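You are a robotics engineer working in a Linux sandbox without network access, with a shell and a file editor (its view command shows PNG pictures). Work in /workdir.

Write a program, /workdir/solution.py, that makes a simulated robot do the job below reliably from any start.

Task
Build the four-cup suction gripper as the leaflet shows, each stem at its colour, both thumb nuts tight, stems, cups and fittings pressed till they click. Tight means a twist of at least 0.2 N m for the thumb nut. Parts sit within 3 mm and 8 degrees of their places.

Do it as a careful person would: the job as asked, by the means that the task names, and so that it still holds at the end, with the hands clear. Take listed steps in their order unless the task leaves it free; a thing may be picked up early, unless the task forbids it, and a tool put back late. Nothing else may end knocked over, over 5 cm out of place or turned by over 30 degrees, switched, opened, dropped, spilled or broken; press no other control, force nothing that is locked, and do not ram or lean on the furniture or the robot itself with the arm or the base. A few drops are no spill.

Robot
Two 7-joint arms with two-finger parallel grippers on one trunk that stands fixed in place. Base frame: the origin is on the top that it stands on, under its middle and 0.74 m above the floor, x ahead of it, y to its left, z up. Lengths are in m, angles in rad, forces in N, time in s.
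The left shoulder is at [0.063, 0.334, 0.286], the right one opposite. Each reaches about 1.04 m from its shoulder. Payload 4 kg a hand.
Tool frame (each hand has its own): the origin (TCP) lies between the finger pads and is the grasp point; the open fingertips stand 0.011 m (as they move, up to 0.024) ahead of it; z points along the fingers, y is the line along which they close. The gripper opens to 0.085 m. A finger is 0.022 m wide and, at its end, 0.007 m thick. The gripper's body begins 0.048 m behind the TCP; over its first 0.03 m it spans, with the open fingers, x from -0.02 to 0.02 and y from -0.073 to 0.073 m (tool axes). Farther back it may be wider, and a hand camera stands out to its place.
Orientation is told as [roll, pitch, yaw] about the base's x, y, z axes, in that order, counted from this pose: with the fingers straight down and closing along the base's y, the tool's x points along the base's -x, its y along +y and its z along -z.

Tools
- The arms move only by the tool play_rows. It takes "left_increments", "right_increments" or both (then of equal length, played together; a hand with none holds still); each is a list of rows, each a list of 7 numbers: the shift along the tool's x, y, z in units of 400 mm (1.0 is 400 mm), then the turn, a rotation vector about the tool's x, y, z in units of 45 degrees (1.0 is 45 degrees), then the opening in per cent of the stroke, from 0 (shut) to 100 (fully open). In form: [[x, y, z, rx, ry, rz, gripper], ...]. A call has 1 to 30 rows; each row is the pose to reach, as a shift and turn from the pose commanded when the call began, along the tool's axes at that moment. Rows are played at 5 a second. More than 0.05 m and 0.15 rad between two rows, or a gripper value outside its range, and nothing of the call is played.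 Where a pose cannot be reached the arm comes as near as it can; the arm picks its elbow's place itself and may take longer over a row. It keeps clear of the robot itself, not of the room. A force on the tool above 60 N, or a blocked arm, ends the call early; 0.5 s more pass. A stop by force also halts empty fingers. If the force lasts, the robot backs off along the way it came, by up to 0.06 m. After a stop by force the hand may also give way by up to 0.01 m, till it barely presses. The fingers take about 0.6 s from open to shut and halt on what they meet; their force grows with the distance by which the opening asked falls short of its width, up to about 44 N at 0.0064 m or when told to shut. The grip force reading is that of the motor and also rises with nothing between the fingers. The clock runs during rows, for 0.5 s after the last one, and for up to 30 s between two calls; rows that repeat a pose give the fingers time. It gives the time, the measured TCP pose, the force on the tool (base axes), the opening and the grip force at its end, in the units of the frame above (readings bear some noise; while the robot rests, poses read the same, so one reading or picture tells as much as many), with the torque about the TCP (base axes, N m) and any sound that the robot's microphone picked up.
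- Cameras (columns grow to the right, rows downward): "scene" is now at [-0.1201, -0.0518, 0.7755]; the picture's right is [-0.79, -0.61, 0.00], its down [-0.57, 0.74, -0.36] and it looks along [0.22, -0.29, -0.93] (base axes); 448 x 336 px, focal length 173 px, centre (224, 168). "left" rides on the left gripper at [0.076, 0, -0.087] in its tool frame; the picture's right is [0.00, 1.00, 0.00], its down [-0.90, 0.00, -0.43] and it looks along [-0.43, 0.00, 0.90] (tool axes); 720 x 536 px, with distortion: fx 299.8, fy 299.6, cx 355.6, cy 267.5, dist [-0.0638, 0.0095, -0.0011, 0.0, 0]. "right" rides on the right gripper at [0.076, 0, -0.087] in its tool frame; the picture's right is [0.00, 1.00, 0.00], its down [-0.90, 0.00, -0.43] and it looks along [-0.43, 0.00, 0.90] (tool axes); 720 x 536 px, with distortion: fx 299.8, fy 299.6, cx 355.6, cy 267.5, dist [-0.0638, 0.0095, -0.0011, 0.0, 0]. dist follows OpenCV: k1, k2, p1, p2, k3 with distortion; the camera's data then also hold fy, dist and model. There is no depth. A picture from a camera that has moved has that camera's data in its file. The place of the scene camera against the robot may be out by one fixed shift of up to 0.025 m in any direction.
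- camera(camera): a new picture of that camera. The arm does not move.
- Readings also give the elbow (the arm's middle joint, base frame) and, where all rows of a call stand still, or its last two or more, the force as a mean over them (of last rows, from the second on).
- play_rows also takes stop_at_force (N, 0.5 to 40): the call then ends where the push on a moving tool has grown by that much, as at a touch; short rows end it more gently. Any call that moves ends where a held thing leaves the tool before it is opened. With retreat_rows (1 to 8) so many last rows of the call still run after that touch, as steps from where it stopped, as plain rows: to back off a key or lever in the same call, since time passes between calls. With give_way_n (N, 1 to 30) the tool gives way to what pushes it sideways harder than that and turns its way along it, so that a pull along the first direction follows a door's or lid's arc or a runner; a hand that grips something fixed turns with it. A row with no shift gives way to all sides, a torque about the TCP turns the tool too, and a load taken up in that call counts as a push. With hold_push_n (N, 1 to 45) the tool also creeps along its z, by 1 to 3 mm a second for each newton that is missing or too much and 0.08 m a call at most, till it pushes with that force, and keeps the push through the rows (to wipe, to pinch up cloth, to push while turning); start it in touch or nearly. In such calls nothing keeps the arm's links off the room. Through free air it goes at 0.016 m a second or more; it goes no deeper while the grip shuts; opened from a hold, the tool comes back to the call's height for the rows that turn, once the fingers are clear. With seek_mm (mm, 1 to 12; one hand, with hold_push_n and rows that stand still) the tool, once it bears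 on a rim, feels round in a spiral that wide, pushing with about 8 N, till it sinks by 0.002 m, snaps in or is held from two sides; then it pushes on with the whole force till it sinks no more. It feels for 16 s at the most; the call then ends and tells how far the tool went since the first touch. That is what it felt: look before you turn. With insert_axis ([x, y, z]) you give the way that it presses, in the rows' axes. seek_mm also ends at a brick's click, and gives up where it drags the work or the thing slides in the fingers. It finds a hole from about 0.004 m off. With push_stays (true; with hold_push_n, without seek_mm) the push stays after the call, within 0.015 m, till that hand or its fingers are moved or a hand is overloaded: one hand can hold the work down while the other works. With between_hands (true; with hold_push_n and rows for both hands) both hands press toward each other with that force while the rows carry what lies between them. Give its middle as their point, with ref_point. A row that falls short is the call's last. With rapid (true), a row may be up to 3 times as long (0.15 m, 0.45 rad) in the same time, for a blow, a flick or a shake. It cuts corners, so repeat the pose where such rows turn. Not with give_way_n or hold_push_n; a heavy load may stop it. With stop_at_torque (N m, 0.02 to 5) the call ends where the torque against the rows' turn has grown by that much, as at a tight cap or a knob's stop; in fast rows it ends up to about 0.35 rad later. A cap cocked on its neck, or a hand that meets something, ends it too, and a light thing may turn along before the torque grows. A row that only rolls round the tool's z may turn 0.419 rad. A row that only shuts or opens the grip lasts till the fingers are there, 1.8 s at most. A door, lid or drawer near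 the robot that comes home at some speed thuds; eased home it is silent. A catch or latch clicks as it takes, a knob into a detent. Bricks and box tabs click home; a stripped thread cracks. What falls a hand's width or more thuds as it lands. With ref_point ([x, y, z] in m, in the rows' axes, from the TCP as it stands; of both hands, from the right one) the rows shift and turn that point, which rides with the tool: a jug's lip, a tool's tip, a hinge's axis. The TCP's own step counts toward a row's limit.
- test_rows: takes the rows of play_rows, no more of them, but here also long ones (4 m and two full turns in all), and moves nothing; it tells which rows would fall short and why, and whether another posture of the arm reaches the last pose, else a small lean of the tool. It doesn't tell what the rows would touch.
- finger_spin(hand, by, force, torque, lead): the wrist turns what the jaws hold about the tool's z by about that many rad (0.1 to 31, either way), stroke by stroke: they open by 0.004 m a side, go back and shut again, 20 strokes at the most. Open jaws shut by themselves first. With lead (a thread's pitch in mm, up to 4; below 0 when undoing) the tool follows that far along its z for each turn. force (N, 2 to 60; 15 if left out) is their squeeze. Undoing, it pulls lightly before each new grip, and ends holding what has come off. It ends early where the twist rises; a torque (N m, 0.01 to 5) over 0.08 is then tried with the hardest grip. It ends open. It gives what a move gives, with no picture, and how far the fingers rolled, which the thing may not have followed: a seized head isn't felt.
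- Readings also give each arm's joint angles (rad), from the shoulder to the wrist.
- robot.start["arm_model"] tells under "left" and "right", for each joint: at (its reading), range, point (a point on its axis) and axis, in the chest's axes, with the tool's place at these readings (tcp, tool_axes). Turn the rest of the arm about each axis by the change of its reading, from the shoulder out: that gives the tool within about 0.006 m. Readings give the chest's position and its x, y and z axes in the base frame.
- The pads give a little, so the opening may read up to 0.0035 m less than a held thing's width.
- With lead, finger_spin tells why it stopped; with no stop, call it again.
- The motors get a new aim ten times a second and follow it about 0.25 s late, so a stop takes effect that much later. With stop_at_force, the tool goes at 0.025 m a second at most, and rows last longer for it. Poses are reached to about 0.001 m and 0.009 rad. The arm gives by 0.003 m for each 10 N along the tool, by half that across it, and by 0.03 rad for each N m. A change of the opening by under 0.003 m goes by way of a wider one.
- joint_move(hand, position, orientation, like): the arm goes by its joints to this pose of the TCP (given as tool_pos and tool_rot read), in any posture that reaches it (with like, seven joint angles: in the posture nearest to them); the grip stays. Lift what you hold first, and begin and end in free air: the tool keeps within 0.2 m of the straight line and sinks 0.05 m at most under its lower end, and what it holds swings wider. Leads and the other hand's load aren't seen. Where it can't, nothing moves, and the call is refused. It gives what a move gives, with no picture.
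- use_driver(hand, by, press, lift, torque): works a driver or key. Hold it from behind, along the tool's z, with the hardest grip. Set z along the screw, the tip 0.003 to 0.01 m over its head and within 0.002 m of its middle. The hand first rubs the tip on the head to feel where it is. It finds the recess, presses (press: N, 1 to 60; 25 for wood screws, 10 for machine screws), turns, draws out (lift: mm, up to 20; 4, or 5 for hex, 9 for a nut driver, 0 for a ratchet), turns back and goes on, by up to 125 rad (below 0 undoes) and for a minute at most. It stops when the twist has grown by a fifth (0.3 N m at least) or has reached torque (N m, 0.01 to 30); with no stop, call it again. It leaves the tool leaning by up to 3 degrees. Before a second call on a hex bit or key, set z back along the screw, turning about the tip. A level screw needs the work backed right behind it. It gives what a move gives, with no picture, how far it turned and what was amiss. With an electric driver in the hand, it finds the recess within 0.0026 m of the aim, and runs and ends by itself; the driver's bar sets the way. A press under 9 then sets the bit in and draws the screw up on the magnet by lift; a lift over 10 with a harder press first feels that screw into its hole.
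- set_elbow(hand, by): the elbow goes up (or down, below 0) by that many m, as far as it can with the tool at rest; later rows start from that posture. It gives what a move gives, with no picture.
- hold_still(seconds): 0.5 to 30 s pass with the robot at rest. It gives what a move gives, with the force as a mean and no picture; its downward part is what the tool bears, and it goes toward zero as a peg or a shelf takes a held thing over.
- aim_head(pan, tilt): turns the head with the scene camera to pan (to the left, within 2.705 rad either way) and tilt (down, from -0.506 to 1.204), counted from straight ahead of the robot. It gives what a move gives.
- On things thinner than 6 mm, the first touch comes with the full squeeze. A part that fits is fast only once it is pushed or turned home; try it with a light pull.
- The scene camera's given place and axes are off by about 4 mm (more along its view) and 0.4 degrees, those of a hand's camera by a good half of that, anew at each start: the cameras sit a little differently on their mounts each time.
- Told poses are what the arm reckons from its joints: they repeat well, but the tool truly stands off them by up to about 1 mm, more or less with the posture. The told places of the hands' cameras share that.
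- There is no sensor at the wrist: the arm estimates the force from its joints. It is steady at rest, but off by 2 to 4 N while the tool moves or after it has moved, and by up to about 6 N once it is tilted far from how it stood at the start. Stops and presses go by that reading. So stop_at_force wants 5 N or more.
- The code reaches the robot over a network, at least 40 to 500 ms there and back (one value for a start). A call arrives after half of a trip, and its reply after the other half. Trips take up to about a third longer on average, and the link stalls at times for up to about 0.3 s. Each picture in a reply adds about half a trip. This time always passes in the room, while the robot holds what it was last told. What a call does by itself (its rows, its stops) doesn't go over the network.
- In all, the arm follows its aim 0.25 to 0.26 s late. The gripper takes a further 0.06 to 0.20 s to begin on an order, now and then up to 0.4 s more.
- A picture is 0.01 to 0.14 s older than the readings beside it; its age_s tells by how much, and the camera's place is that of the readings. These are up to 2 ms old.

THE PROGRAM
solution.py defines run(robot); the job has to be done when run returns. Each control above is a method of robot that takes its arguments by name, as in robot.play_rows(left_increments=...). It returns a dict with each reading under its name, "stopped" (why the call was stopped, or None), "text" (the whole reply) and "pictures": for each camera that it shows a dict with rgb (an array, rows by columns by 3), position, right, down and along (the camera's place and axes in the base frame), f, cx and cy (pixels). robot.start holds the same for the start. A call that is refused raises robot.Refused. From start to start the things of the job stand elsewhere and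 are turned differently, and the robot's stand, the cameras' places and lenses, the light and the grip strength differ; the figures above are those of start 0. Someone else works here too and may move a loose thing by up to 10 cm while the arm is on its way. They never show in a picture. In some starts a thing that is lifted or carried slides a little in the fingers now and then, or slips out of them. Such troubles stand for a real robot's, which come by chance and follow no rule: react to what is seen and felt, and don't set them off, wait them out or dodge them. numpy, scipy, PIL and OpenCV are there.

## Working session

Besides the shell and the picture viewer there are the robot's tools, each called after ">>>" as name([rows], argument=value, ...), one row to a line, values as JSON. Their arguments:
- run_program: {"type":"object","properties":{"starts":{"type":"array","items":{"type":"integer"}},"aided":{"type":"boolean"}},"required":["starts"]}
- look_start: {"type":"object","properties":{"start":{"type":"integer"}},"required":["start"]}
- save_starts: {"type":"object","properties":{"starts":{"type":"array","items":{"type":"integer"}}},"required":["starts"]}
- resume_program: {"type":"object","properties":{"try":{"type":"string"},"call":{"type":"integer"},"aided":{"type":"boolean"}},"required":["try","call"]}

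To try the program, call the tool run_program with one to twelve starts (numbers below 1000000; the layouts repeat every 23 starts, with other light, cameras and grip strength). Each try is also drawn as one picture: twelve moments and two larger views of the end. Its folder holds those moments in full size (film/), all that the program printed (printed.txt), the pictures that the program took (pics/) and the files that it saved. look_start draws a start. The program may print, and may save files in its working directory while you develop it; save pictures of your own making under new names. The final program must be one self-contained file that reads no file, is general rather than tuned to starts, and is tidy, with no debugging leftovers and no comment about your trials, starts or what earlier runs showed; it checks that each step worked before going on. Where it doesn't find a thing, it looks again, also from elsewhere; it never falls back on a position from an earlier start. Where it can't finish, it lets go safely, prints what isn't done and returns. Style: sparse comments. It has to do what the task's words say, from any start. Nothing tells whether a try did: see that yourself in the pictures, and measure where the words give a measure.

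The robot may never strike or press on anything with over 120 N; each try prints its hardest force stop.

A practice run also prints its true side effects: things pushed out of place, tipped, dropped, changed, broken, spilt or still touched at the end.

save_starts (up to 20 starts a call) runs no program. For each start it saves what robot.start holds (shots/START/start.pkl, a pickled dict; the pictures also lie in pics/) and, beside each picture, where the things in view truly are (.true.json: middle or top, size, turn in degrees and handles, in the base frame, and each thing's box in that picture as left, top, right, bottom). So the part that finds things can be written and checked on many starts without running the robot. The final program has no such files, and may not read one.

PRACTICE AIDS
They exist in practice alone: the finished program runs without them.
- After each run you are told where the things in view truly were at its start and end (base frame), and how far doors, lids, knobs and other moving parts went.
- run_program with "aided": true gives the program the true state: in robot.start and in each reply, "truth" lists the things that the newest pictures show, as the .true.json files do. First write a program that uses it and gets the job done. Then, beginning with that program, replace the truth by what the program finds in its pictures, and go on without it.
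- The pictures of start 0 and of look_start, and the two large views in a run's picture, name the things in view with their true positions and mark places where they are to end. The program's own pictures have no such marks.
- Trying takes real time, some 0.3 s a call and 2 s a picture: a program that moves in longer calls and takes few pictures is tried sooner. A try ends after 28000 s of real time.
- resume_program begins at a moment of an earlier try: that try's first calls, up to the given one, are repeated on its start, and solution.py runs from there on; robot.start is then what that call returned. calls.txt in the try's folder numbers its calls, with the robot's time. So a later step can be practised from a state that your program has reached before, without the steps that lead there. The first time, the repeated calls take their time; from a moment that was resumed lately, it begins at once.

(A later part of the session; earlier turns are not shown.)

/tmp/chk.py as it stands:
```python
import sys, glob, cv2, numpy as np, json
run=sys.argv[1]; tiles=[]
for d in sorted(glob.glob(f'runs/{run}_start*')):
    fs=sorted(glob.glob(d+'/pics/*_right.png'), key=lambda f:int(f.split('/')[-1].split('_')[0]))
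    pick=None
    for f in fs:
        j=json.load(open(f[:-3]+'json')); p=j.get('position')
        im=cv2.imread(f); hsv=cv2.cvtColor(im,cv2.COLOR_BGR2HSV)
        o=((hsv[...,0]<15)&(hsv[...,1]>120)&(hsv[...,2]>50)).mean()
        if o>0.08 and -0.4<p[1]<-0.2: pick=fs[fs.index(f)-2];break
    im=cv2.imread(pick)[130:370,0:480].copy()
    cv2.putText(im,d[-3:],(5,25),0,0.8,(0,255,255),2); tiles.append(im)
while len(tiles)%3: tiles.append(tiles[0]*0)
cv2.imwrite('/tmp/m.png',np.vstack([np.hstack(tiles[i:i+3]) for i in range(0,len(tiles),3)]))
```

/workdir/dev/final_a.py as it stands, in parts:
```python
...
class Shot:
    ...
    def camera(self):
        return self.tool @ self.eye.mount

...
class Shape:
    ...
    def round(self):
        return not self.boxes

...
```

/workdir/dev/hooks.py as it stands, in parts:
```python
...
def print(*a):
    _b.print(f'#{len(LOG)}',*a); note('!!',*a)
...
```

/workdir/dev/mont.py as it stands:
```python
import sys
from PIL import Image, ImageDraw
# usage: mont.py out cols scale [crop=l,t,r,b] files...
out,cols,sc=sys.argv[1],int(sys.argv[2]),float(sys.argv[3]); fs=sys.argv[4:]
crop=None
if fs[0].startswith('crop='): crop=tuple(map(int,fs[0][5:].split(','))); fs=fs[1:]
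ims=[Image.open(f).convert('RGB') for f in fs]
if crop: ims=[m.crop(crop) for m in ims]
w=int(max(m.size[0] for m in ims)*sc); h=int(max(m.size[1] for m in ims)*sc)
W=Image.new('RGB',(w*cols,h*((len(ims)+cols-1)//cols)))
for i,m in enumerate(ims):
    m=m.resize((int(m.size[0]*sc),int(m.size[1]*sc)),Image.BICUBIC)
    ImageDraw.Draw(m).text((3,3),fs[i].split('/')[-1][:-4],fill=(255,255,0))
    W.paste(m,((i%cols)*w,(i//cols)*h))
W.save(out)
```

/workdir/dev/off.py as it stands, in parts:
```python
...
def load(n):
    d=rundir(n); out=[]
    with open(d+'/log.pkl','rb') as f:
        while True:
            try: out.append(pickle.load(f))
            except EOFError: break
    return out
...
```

```bash
cd /workdir && python3 /tmp/chk.py 030 && python3 - <<'E'
import cv2, numpy as np, glob
t=[]
for s in (115,117,120,121,122,119):
    im=cv2.imread(f'/workdir/runs/030_start{s}/film.png')[770:950,820:1100]
    im=cv2.resize(im,None,fx=2.2,fy=2.2,interpolation=cv2.INTER_CUBIC)
    f=sorted(glob.glob(f'/workdir/runs/030_start{s}/pics/*_right.png'), key=lambda f:int(f.split('/')[-1].split('_')[0]))[-1]
    b=cv2.imread(f)[90:90+im.shape[0],250:720]
    im=np.hstack([im,b]); cv2.putText(im,str(s),(5,25),0,0.8,(0,255,255),2); t.append(im)
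cv2.imwrite('/tmp/m2.png',np.vstack([np.hstack(t[i:i+2]) for i in (0,2,4)]))
E
```

```text
(no output)
```

View /tmp/m.png

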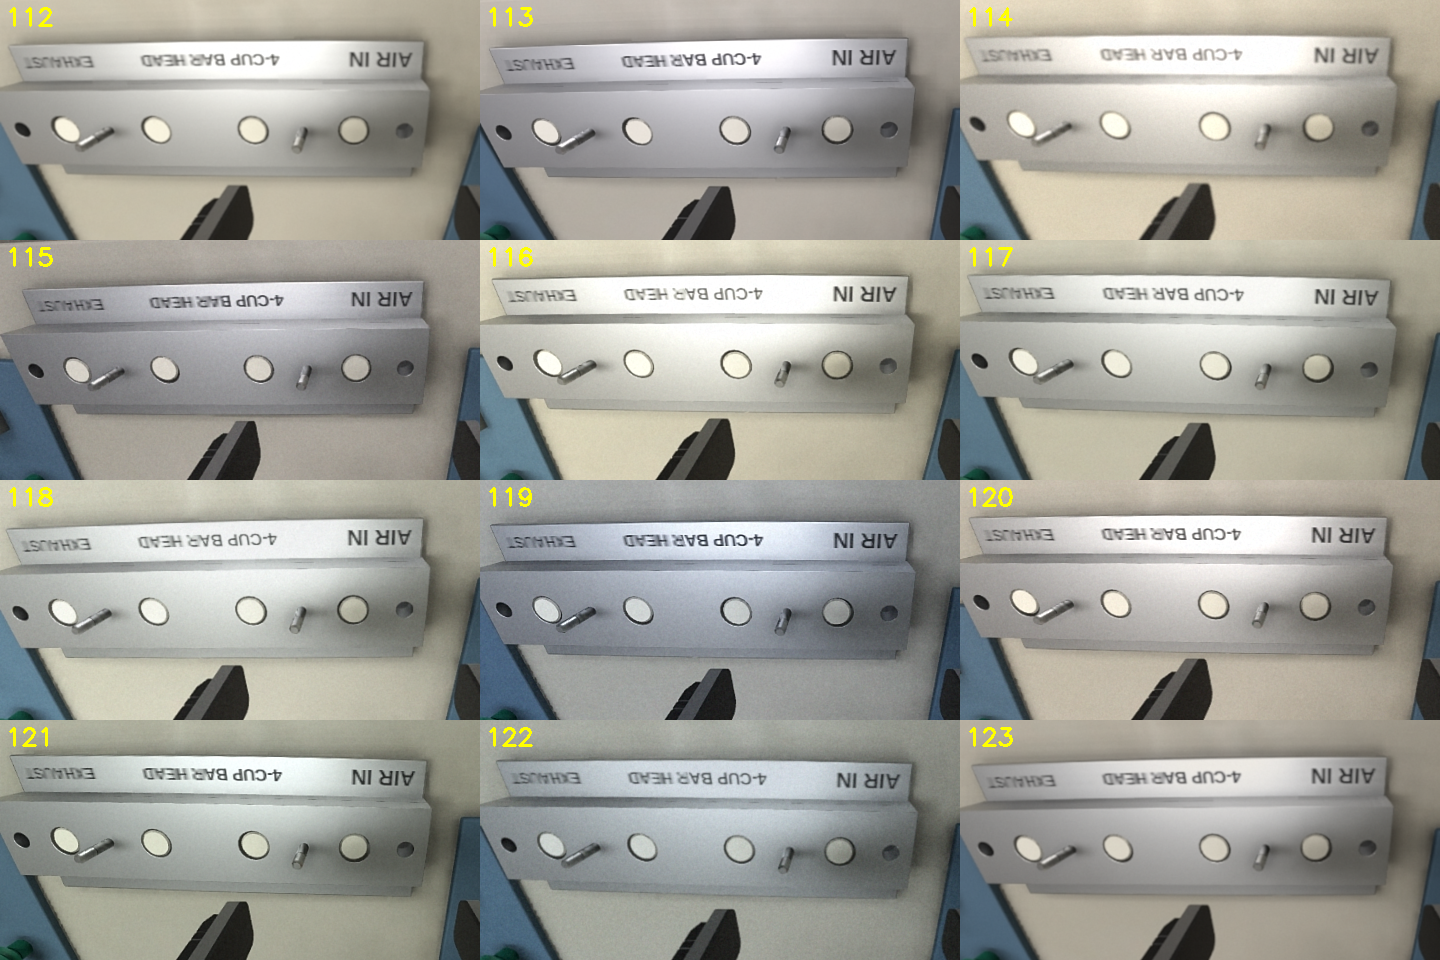

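View /tmp/m2.png

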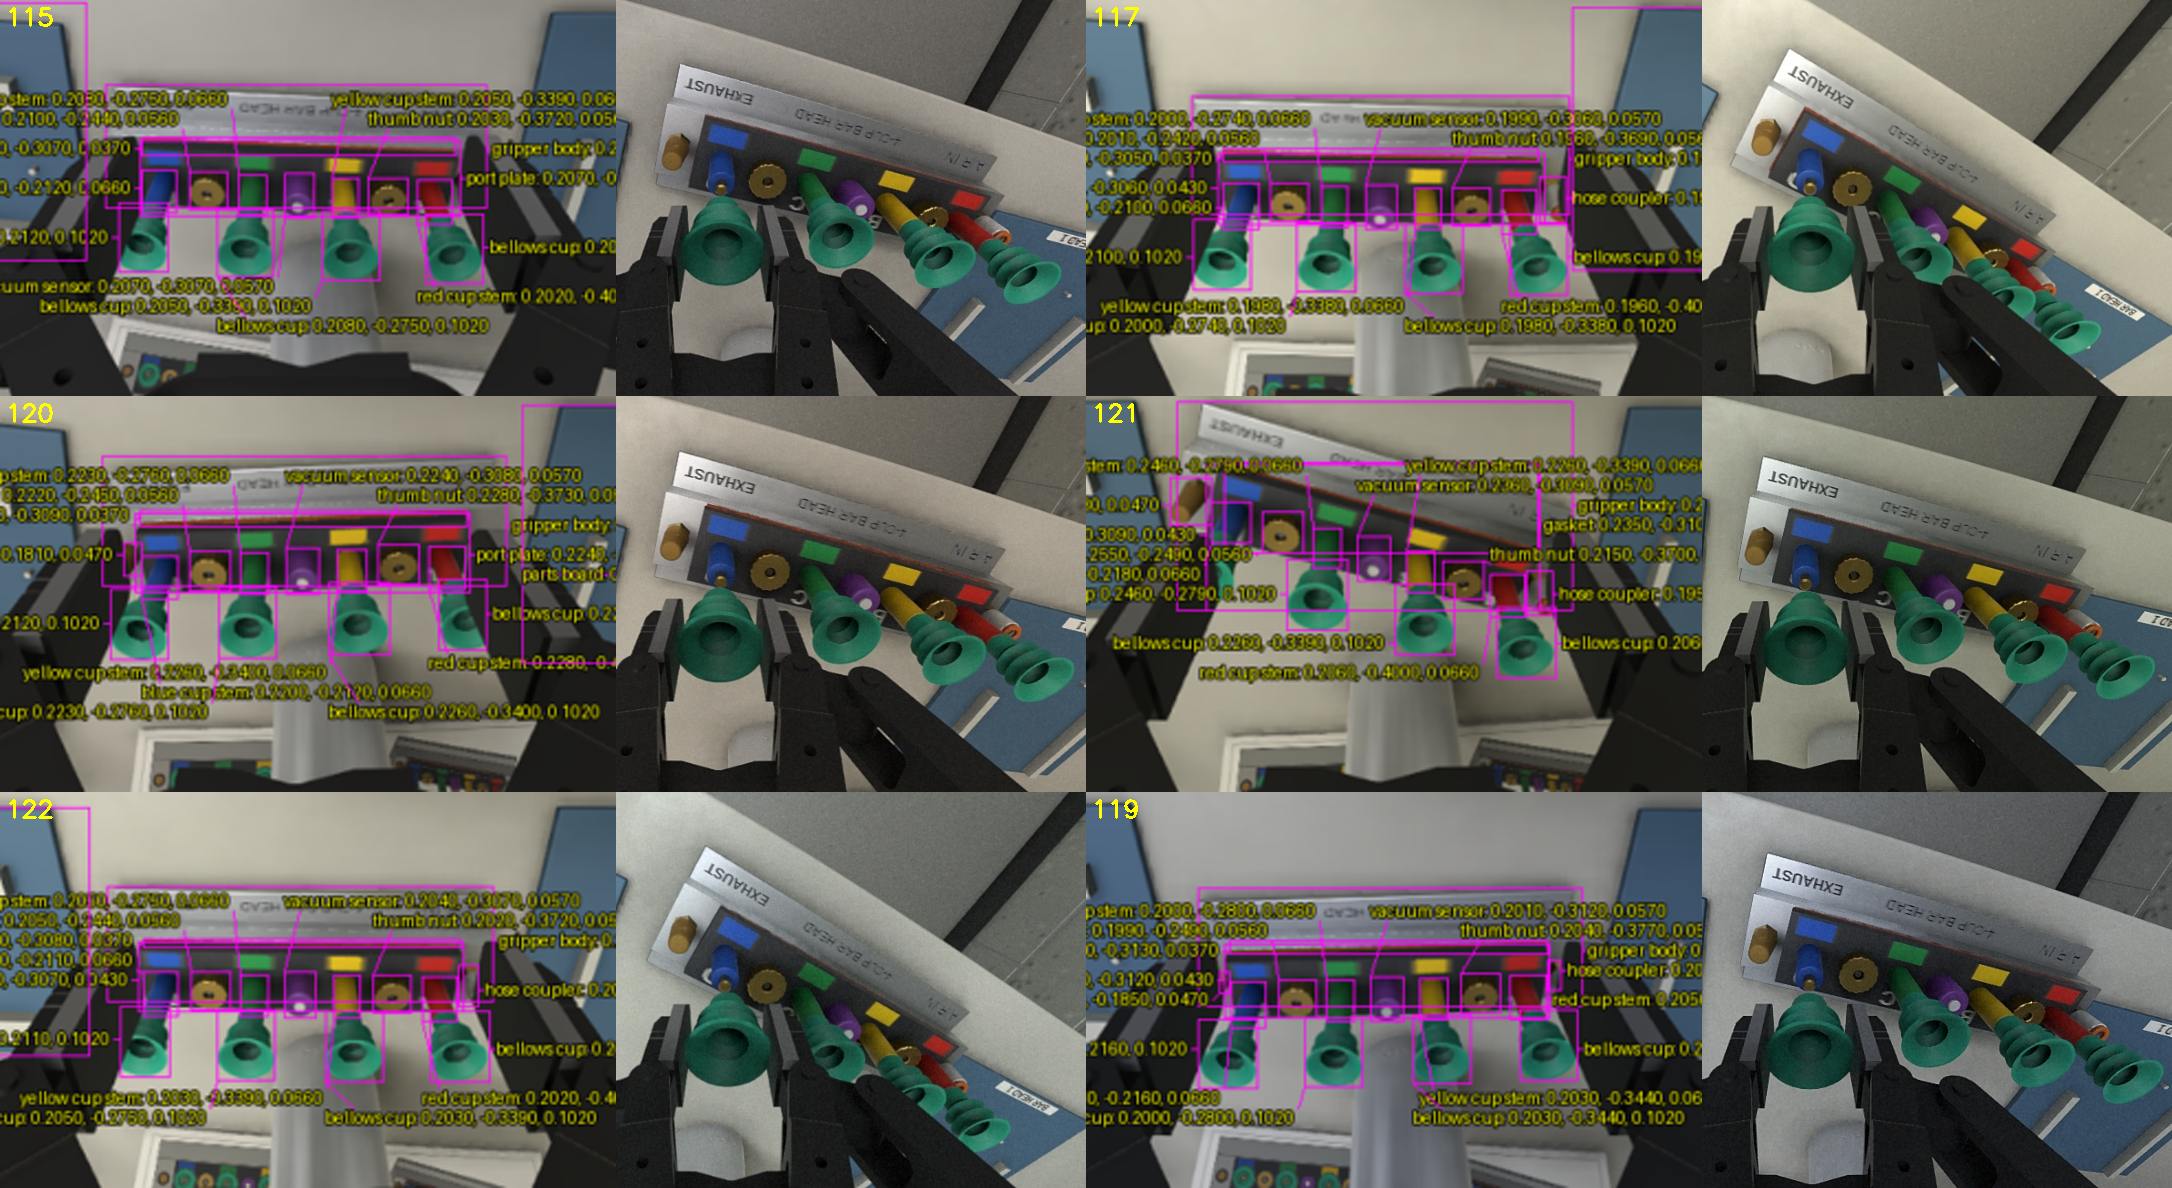

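```bash
cd /workdir && for s in 118 119; do echo == $s; grep -B1 finger_spin runs/030_start$s/calls.txt | tr '\n' ';'; echo; done; cat dev/hooks.py; cat /tmp/n3.py
```

```text
== 118
147 361.3 s play_rows;148 410.1 s finger_spin;149 411.4 s play_rows;150 460.3 s finger_spin;151 461.5 s play_rows;152 519.3 s finger_spin;153 520.6 s play_rows;154 552.4 s finger_spin;155 553.7 s play_rows;156 569.2 s finger_spin;157 570.4 s play_rows;158 585.6 s finger_spin;--;178 640.3 s play_rows;179 679.0 s finger_spin;180 680.3 s play_rows;181 738.5 s finger_spin;182 739.7 s play_rows;183 788.4 s finger_spin;184 789.5 s play_rows;185 829.8 s finger_spin;186 831.0 s play_rows;187 842.8 s finger_spin;188 844.0 s play_rows;189 860.9 s finger_spin;
== 119
161 367.8 s play_rows;162 416.2 s finger_spin;163 417.3 s play_rows;164 466.0 s finger_spin;165 467.1 s play_rows;166 524.9 s finger_spin;167 526.0 s play_rows;168 555.6 s finger_spin;169 556.8 s play_rows;170 568.3 s finger_spin;171 569.4 s play_rows;172 578.7 s finger_spin;--;192 632.2 s play_rows;193 670.4 s finger_spin;194 671.5 s play_rows;195 729.2 s finger_spin;196 730.3 s play_rows;197 778.7 s finger_spin;198 779.8 s play_rows;199 818.5 s finger_spin;200 819.6 s play_rows;201 833.2 s finger_spin;202 834.3 s play_rows;203 846.4 s finger_spin;
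VERBOSE[0]=False
import faulthandler as _fh, resource as _res
_FH=open('fault.txt','w'); _fh.enable(_FH)
import builtins as _b, traceback as _tb, time as _time
def print(*a):
    _b.print(f'#{len(LOG)}',*a); note('!!',*a)
def _p(P): return f"{(P[:3,3]*1000).round(1).tolist()} tilt {tilt_of(P)/DEG:.0f} ax {P[:3,2].round(2).tolist()} yaw {yaw_of(P)/DEG:.1f}"
_M=[]
_fit0,_merit0,_find0,_plan0=fit,merit_of,find,plan_grasp
def fit(*a,**k):
    v,s=_fit0(*a,**k); _M.append(f"fit {s:.2f} {(v*1000).round(1).tolist()}"); return v,s
def merit_of(*a,**k):
    m=_merit0(*a,**k); _M[-1]=f"merit {m:.2f}"; return m
def find(shape,*a,**k):
    n=len(_M); t=_time.process_time(); o=_find0(shape,*a,**k); del _M[n:]
    note('find',next((q.name for q in (PLUG,NUT,CUP,GASKET,PLATE,*FITTINGS) if q.shape is shape),'body' if shape is BODY else 'board'),f'{_time.process_time()-t:.0f}s',[(round(float(m),2),(p[:3,3]*1000).round().astype(int).tolist(),round(tilt_of(p)/DEG)) for m,p in o[:5]]); return o
def plan_grasp(*a):
    t,w=_plan0(*a); note('grasp',_p(t),w); return t,w
def _hook(cls,name,tell,before=None):
    f=getattr(cls,name)
    def g(s,*a,**k):
        n=len(_M); r='EXC'
        if before: note(name,before(s,*a))
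        try: r=f(s,*a,**k); return r
        finally:
            try:
                if tell: note(name,tell(s,r,*a),'|',' ; '.join(_M[n:][-7:]))
            except Exception as e: note(name,'hook failed',e)
            del _M[n:]
    setattr(cls,name,g)
def _dump(s):
    _pk.dump((s.arm.eye.told,s.arm.eye.mount),open('eye_right.pkl','wb'))
    with open('world.pkl','ab') as f: _pk.dump(dict(n=len(LOG),body=s.body,home=s.body_home,boards=[p for _,p in s.boards],sounds=list(s.link.sounds),colours=getattr(s,'colours',None),hold=s.hold and (s.hold.pose,s.hold.width),load=s.load and s.parts.index(s.load),parts=[(p.kind.name,p.pose,p.known,p.standing,p.port,p.mounted) for p in s.parts]),f)
    return ''
_hook(Job,'calibrate',lambda s,r:_dump(s))
_hook(Job,'install',None,lambda s,k,port,f:f'======== {k.name} {port} rss {_res.getrusage(0).ru_maxrss>>10} cpu {_time.process_time():.0f}'+_dump(s))
_hook(Job,'confirm',lambda s,r,p,q:_p(p.pose))
_hook(Job,'measure_hold',lambda s,r,*a:_p(s.hold.pose),lambda s,*a:_p(s.hold.pose)+_dump(s))
_hook(Job,'follow_body',lambda s,r,*a:f'{r} {_p(s.body)}')
_hook(Job,'find_body',lambda s,r,*a:_p(s.body))
_hook(Job,'check_seated',lambda s,r,*a:r)
_hook(Job,'spot',None,lambda s,*a:_dump(s))
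_hook(Job,'settle',lambda s,r,p,*a:f'{_p(p.pose)} standing {p.standing}')
_hook(Job,'pocket_filled',lambda s,r,u,q:f'{u} {r}')
_give0=Job.give_up
def _give(s):
    print(_tb.format_exc()[-700:]); _give0(s)
Job.give_up=_give
_run0=run
def run(robot):
    try: _run0(robot)
    except Exception: print(_tb.format_exc())
import sys,pickle,numpy as np
sys.path.insert(0,'/workdir/dev')
from off import *
for st in sys.argv[2:]:
  L=load((int(sys.argv[1]),int(st))); out=''; last=None; body=None
  for e in L:
    a=e['args']
    for t in e.get('truth',[]):
        if t['name'] in('gripper body',): body=t['yaw']
    if 'stop_at_torque' in a or e['name']=='finger_spin':
        ts=[t for t in e.get('truth',[]) if t['name']=='thumb nut' and abs(t['centre'][1]-e['right_tool_pos'][1])<.02]
        side=e['right_tool_pos'][1]>-.31
        if side!=last:
            t0=[t for k in (2,3,4) for t in L[e['n']-k].get('truth',[]) if t['name']=='thumb nut' and abs(t['centre'][1]-e['right_tool_pos'][1])<.02]
            out+=f'\n   start {[round(t["yaw"]-body) for t in t0]} body {body:.0f}:'; last=side; b0=body
        if ts and ts[0]['foot_top_z'][0]<.0485: out+=f" {(ts[0]['yaw']-body)%360-360:.0f}{'*' if e['stopped'] else ''}({body-b0:.0f})"
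  print(st,out)
```

```bash
cd /workdir && cat > solution.py <<'E'
def run(robot):
    def nuts(r):
        return [(t['name'], round(t['yaw'], 1), t.get('foot_top_z')) for t in r.get('truth', []) if t['name'] in ('thumb nut', 'gripper body')]
    print(nuts(robot.camera(camera='right')))
    for torque in (0.2, 0.25):
        r = robot.finger_spin(hand='right', by=1.5, torque=torque, lead=1, force=30)
        print(torque, r['stopped'], r['fingers rolled'], r.get('heard'), nuts(robot.camera(camera='right')))
E
ls runs/030_start121/pics/*_right.png | wc -l; python3 - <<'E'
import glob,json
fs=sorted(glob.glob('/workdir/runs/030_start121/pics/*_right.json'), key=lambda f:int(f.split('/')[-1].split('_')[0]))
print(' '.join(f"{f.split('/')[-1].split('_')[0]}:{[round(v*100) for v in json.load(open(f))['position']]}".replace(' ','') for f in fs[15:240:3]))
E
```

```text
277
052:[35,-38,25] 069:[39,-22,21] 084:[37,-34,25] 091:[6,-62,25] 098:[36,-28,25] 105:[30,-64,25] 112:[30,5,25] 119:[16,17,25] 126:[38,0,25] 133:[36,9,25] 140:[30,-87,25] 146:[39,-68,25] 153:[40,-59,25] 160:[30,27,25] 166:[18,8,25] 173:[17,2,25] 180:[37,-71,25] 186:[39,-59,25] 195:[39,-68,25] 202:[30,-64,25] 208:[6,-62,25] 215:[30,-87,25] 221:[36,-28,25] 228:[30,5,25] 234:[37,0,25] 241:[32,13,25] 247:[30,27,25] 254:[17,0,25] 262:[17,6,25] 274:[27,-48,25] 281:[-5,-62,25] 287:[31,-56,25] 293:[33,-35,25] 300:[31,-79,25] 306:[30,-74,25] 313:[37,-53,25] 319:[31,-3,25] 325:[25,14,25] 332:[38,-11,25] 338:[10,-2,25] 344:[31,19,25] 351:[11,2,25] 357:[20,-5,25] 363:[10,10,25] 370:[30,-74,25] 376:[36,-61,25] 382:[29,-65,25] 389:[30,-56,25] 395:[-6,-61,25] 401:[31,-79,25] 408:[33,-35,25] 414:[23,8,25] 420:[20,-12,25] 426:[9,15,25] 433:[31,19,25] 439:[10,2,25] 445:[21,-2,25] 452:[27,-48,25] 458:[-5,-62,25] 464:[31,-56,25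] 470:[31,-65,25] 477:[31,-22,25] 483:[22,-89,25] 489:[36,-61,25] 495:[30,-75,25] 502:[23,8,25] 508:[36,-11,25] 514:[11,-1,25] 520:[37,-1,25] 526:[22,29,25] 533:[20,-4,25] 543:[5,-63,4] 558:[28,-62,25] 572:[39,-29,21] 586:[39,-35,21]
```

>>> resume_program(try="030_start119", call=204, aided=true)

```text
start 119: the program ran to its end; ended at 872 s after 5 calls; force stops 0; side effects: none; picture: runs/031_start119/film.png
truly, at the start (base frame, m): gripper body middle [0.187, -0.316, 0.03], turned 94.0 degrees; filter plug middle [0.247, -0.725, 0.015], turned -90.0 degrees; filter plug middle [0.29, -0.695, 0.015], turned -90.0 degrees; filter plug middle [0.29, -0.545, 0.015], turned -90.0 degrees; filter plug middle [0.247, -0.515, 0.015], turned -90.0 degrees; gasket middle [0.196, -0.62, 0.022], turned 90.0 degrees; port plate middle [0.114, -0.62, 0.025], turned 90.0 degrees; thumb nut middle [0.248, -0.65, 0.016], turned -90.0 degrees; thumb nut middle [0.248, -0.59, 0.016], turned -90.0 degrees; hose coupler middle [0.268, -0.073, 0.031], turned 91.0 degrees; vacuum sensor middle [0.267, -0.003, 0.029], turned 91.0 degrees; brass silencer middle [0.265, 0.067, 0.033], turned 91.0 degrees; red cup stem middle [0.121, 0.023, 0.038], turned 91.0 degrees; yellow cup stem middle [0.124, -0.097, 0.038], turned 91.0 degrees; green cup stem middle [0.119, 0.083, 0.038], turned 91.0 degrees; blue cup stem middle [0.122, -0.037, 0.038], turned 91.0 degrees
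truly, at the end (base frame, m): gripper body middle [0.317, -0.312, 0.03], turned 89.0 degrees; filter plug middle [0.316, -0.407, 0.027], turned -138.0 degrees; gasket middle [0.317, -0.312, 0.037], turned 89.0 degrees; port plate middle [0.317, -0.311, 0.043], turned 90.0 degrees; thumb nut middle [0.316, -0.376, 0.056], turned 178.0 degrees; thumb nut middle [0.317, -0.248, 0.056], turned -111.0 degrees; hose coupler middle [0.268, -0.073, 0.031], turned 91.0 degrees; vacuum sensor middle [0.267, -0.003, 0.029], turned 91.0 degrees; brass silencer middle [0.265, 0.067, 0.033], turned 91.0 degrees; red cup stem middle [0.121, 0.023, 0.038], turned 91.0 degrees; yellow cup stem middle [0.124, -0.097, 0.038], turned 91.0 degrees; green cup stem middle [0.119, 0.083, 0.038], turned 91.0 degrees; blue cup stem middle [0.122, -0.037, 0.038], turned 91.0 degrees; bellows cup middle [0.196, -0.095, 0.025], turned -89.0 degrees; bellows cup middle [0.194, -0.035, 0.025], turned -89.0 degrees; bellows cup middle [0.193, 0.025, 0.025], turned -89.0 degrees
[('gripper body', 89.0, [0.0, 0.061]), ('thumb nut', 179.0, [0.048, 0.063]), ('thumb nut', -111.0, [0.048, 0.063])]
0.2 the twist at the wrist rose to the torque asked for 0.0 None [('gripper body', 89.0, [0.0, 0.061]), ('thumb nut', 179.0, [0.048, 0.063]), ('thumb nut', -111.0, [0.048, 0.063])]
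0.25 the twist at the wrist rose to the torque asked for 0.017 None [('gripper body', 89.0, [0.0, 0.061]), ('thumb nut', 178.0, [0.048, 0.063]), ('thumb nut', -111.0, [0.048, 0.063])]
```

```bash
cd /workdir && cp dev/final_a.py solution.py
```

```text
(no output)
```

```bash
cd /workdir && P=runs/030_start121/pics; ls $P | grep right.png | awk -F_ '($1>=534 && $1<=566)||($1>=70&&$1<=92)' | tr '\n' ' '; python3 dev/mont.py /tmp/m.png 2 1 $P/091_right.png $P/281_right.png $P/458_right.png $P/543_right.png
```

```text
071_right.png 082_right.png 084_right.png 086_right.png 089_right.png 091_right.png 535_right.png 537_right.png 543_right.png 553_right.png 556_right.png 558_right.png 560_right.png 566_right.png 
```

View /tmp/m.png

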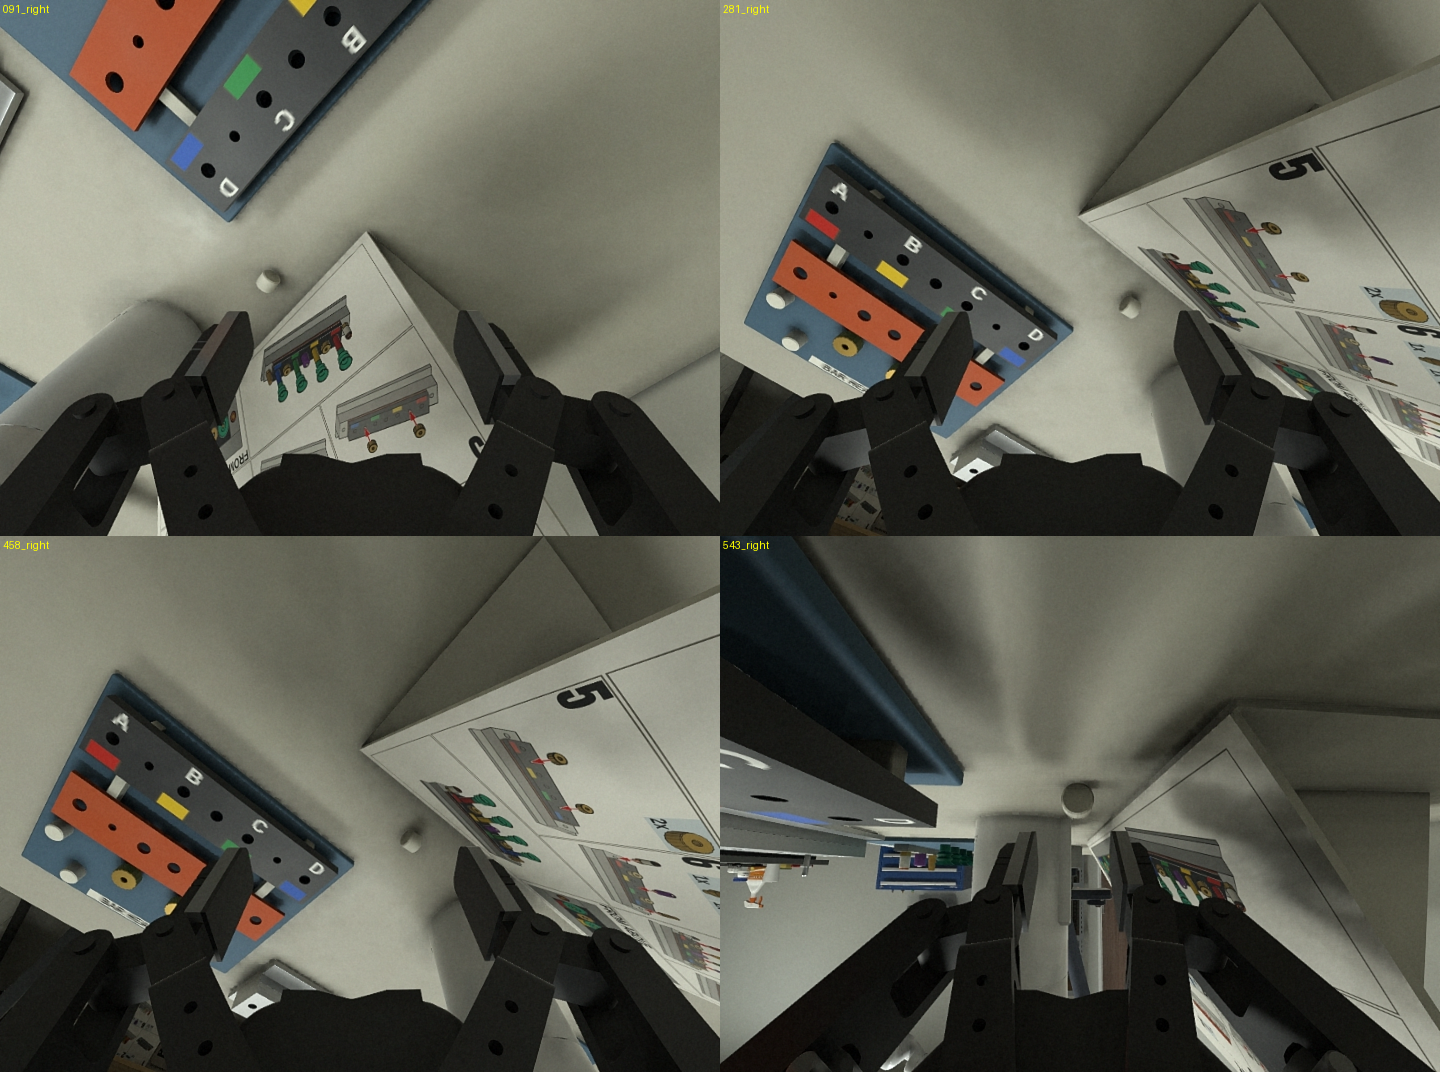

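```bash
cd /workdir && cmp solution.py runs/030_start123/solution.py && cmp solution.py runs/029_start100/solution.py && echo same-as-tested && python3 -c "import solution; print(solution.run)" && grep -n "#" solution.py | grep -v -- "-----" ; grep -n "print(" solution.py; grep -nE "open\(|pickle|truth|TODO|debug|trial" solution.py
```

```text
same-as-tested
<function run at 0x7fe29803fec0>
116:# hue and its leeway in degrees, least saturation
120:# most saturation, and the brightness that does not and that does count
523:    width: float    # where the fingers hold it
524:    tips: float     # height of the fingertips over its foot
525:    stands: float   # height of its foot in the kit,
526:    entry: float    # where it meets the rim of its place,
527:    lowered: float  # where the hand has brought it in far enough,
528:    seated: float   # and in the finished gripper
530:    steady: float = 0.0  # the lean in degrees from which it surely rights itself
531:    sure: float = 0.38   # the merit that nothing else in a picture reaches
1153:    known: bool = True      # the pose can be believed
1154:    standing: bool = True   # upright, at a height that is known
1155:    shots: tuple = ()       # the pictures that found it, if it is not standing
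1156:    port: float = 0.0       # its place along the body
1535:                print(f"{kind.name}: {mishap}; trying again")
1814:                print(f"something came loose: pressing the {part.kind.name} again")
1868:            print(f"Stopped: {reason}. Not done: {', '.join(name for name, _ in steps[number:])}.")
1872:    print("The gripper is built." + " A part was heard to come loose and may not be fast." * (job.untraced > 0))
880:                trials = self.jittered(np.repeat(poses, 12, 0), size, LOOSE if self.loose else STANDING)
881:                trials[::12] = poses
882:                scores = self.score(trials).reshape(-1, 12)
883:                poses, scores = trials[12 * np.arange(len(poses)) + scores.argmax(1)], scores.max(1)
```

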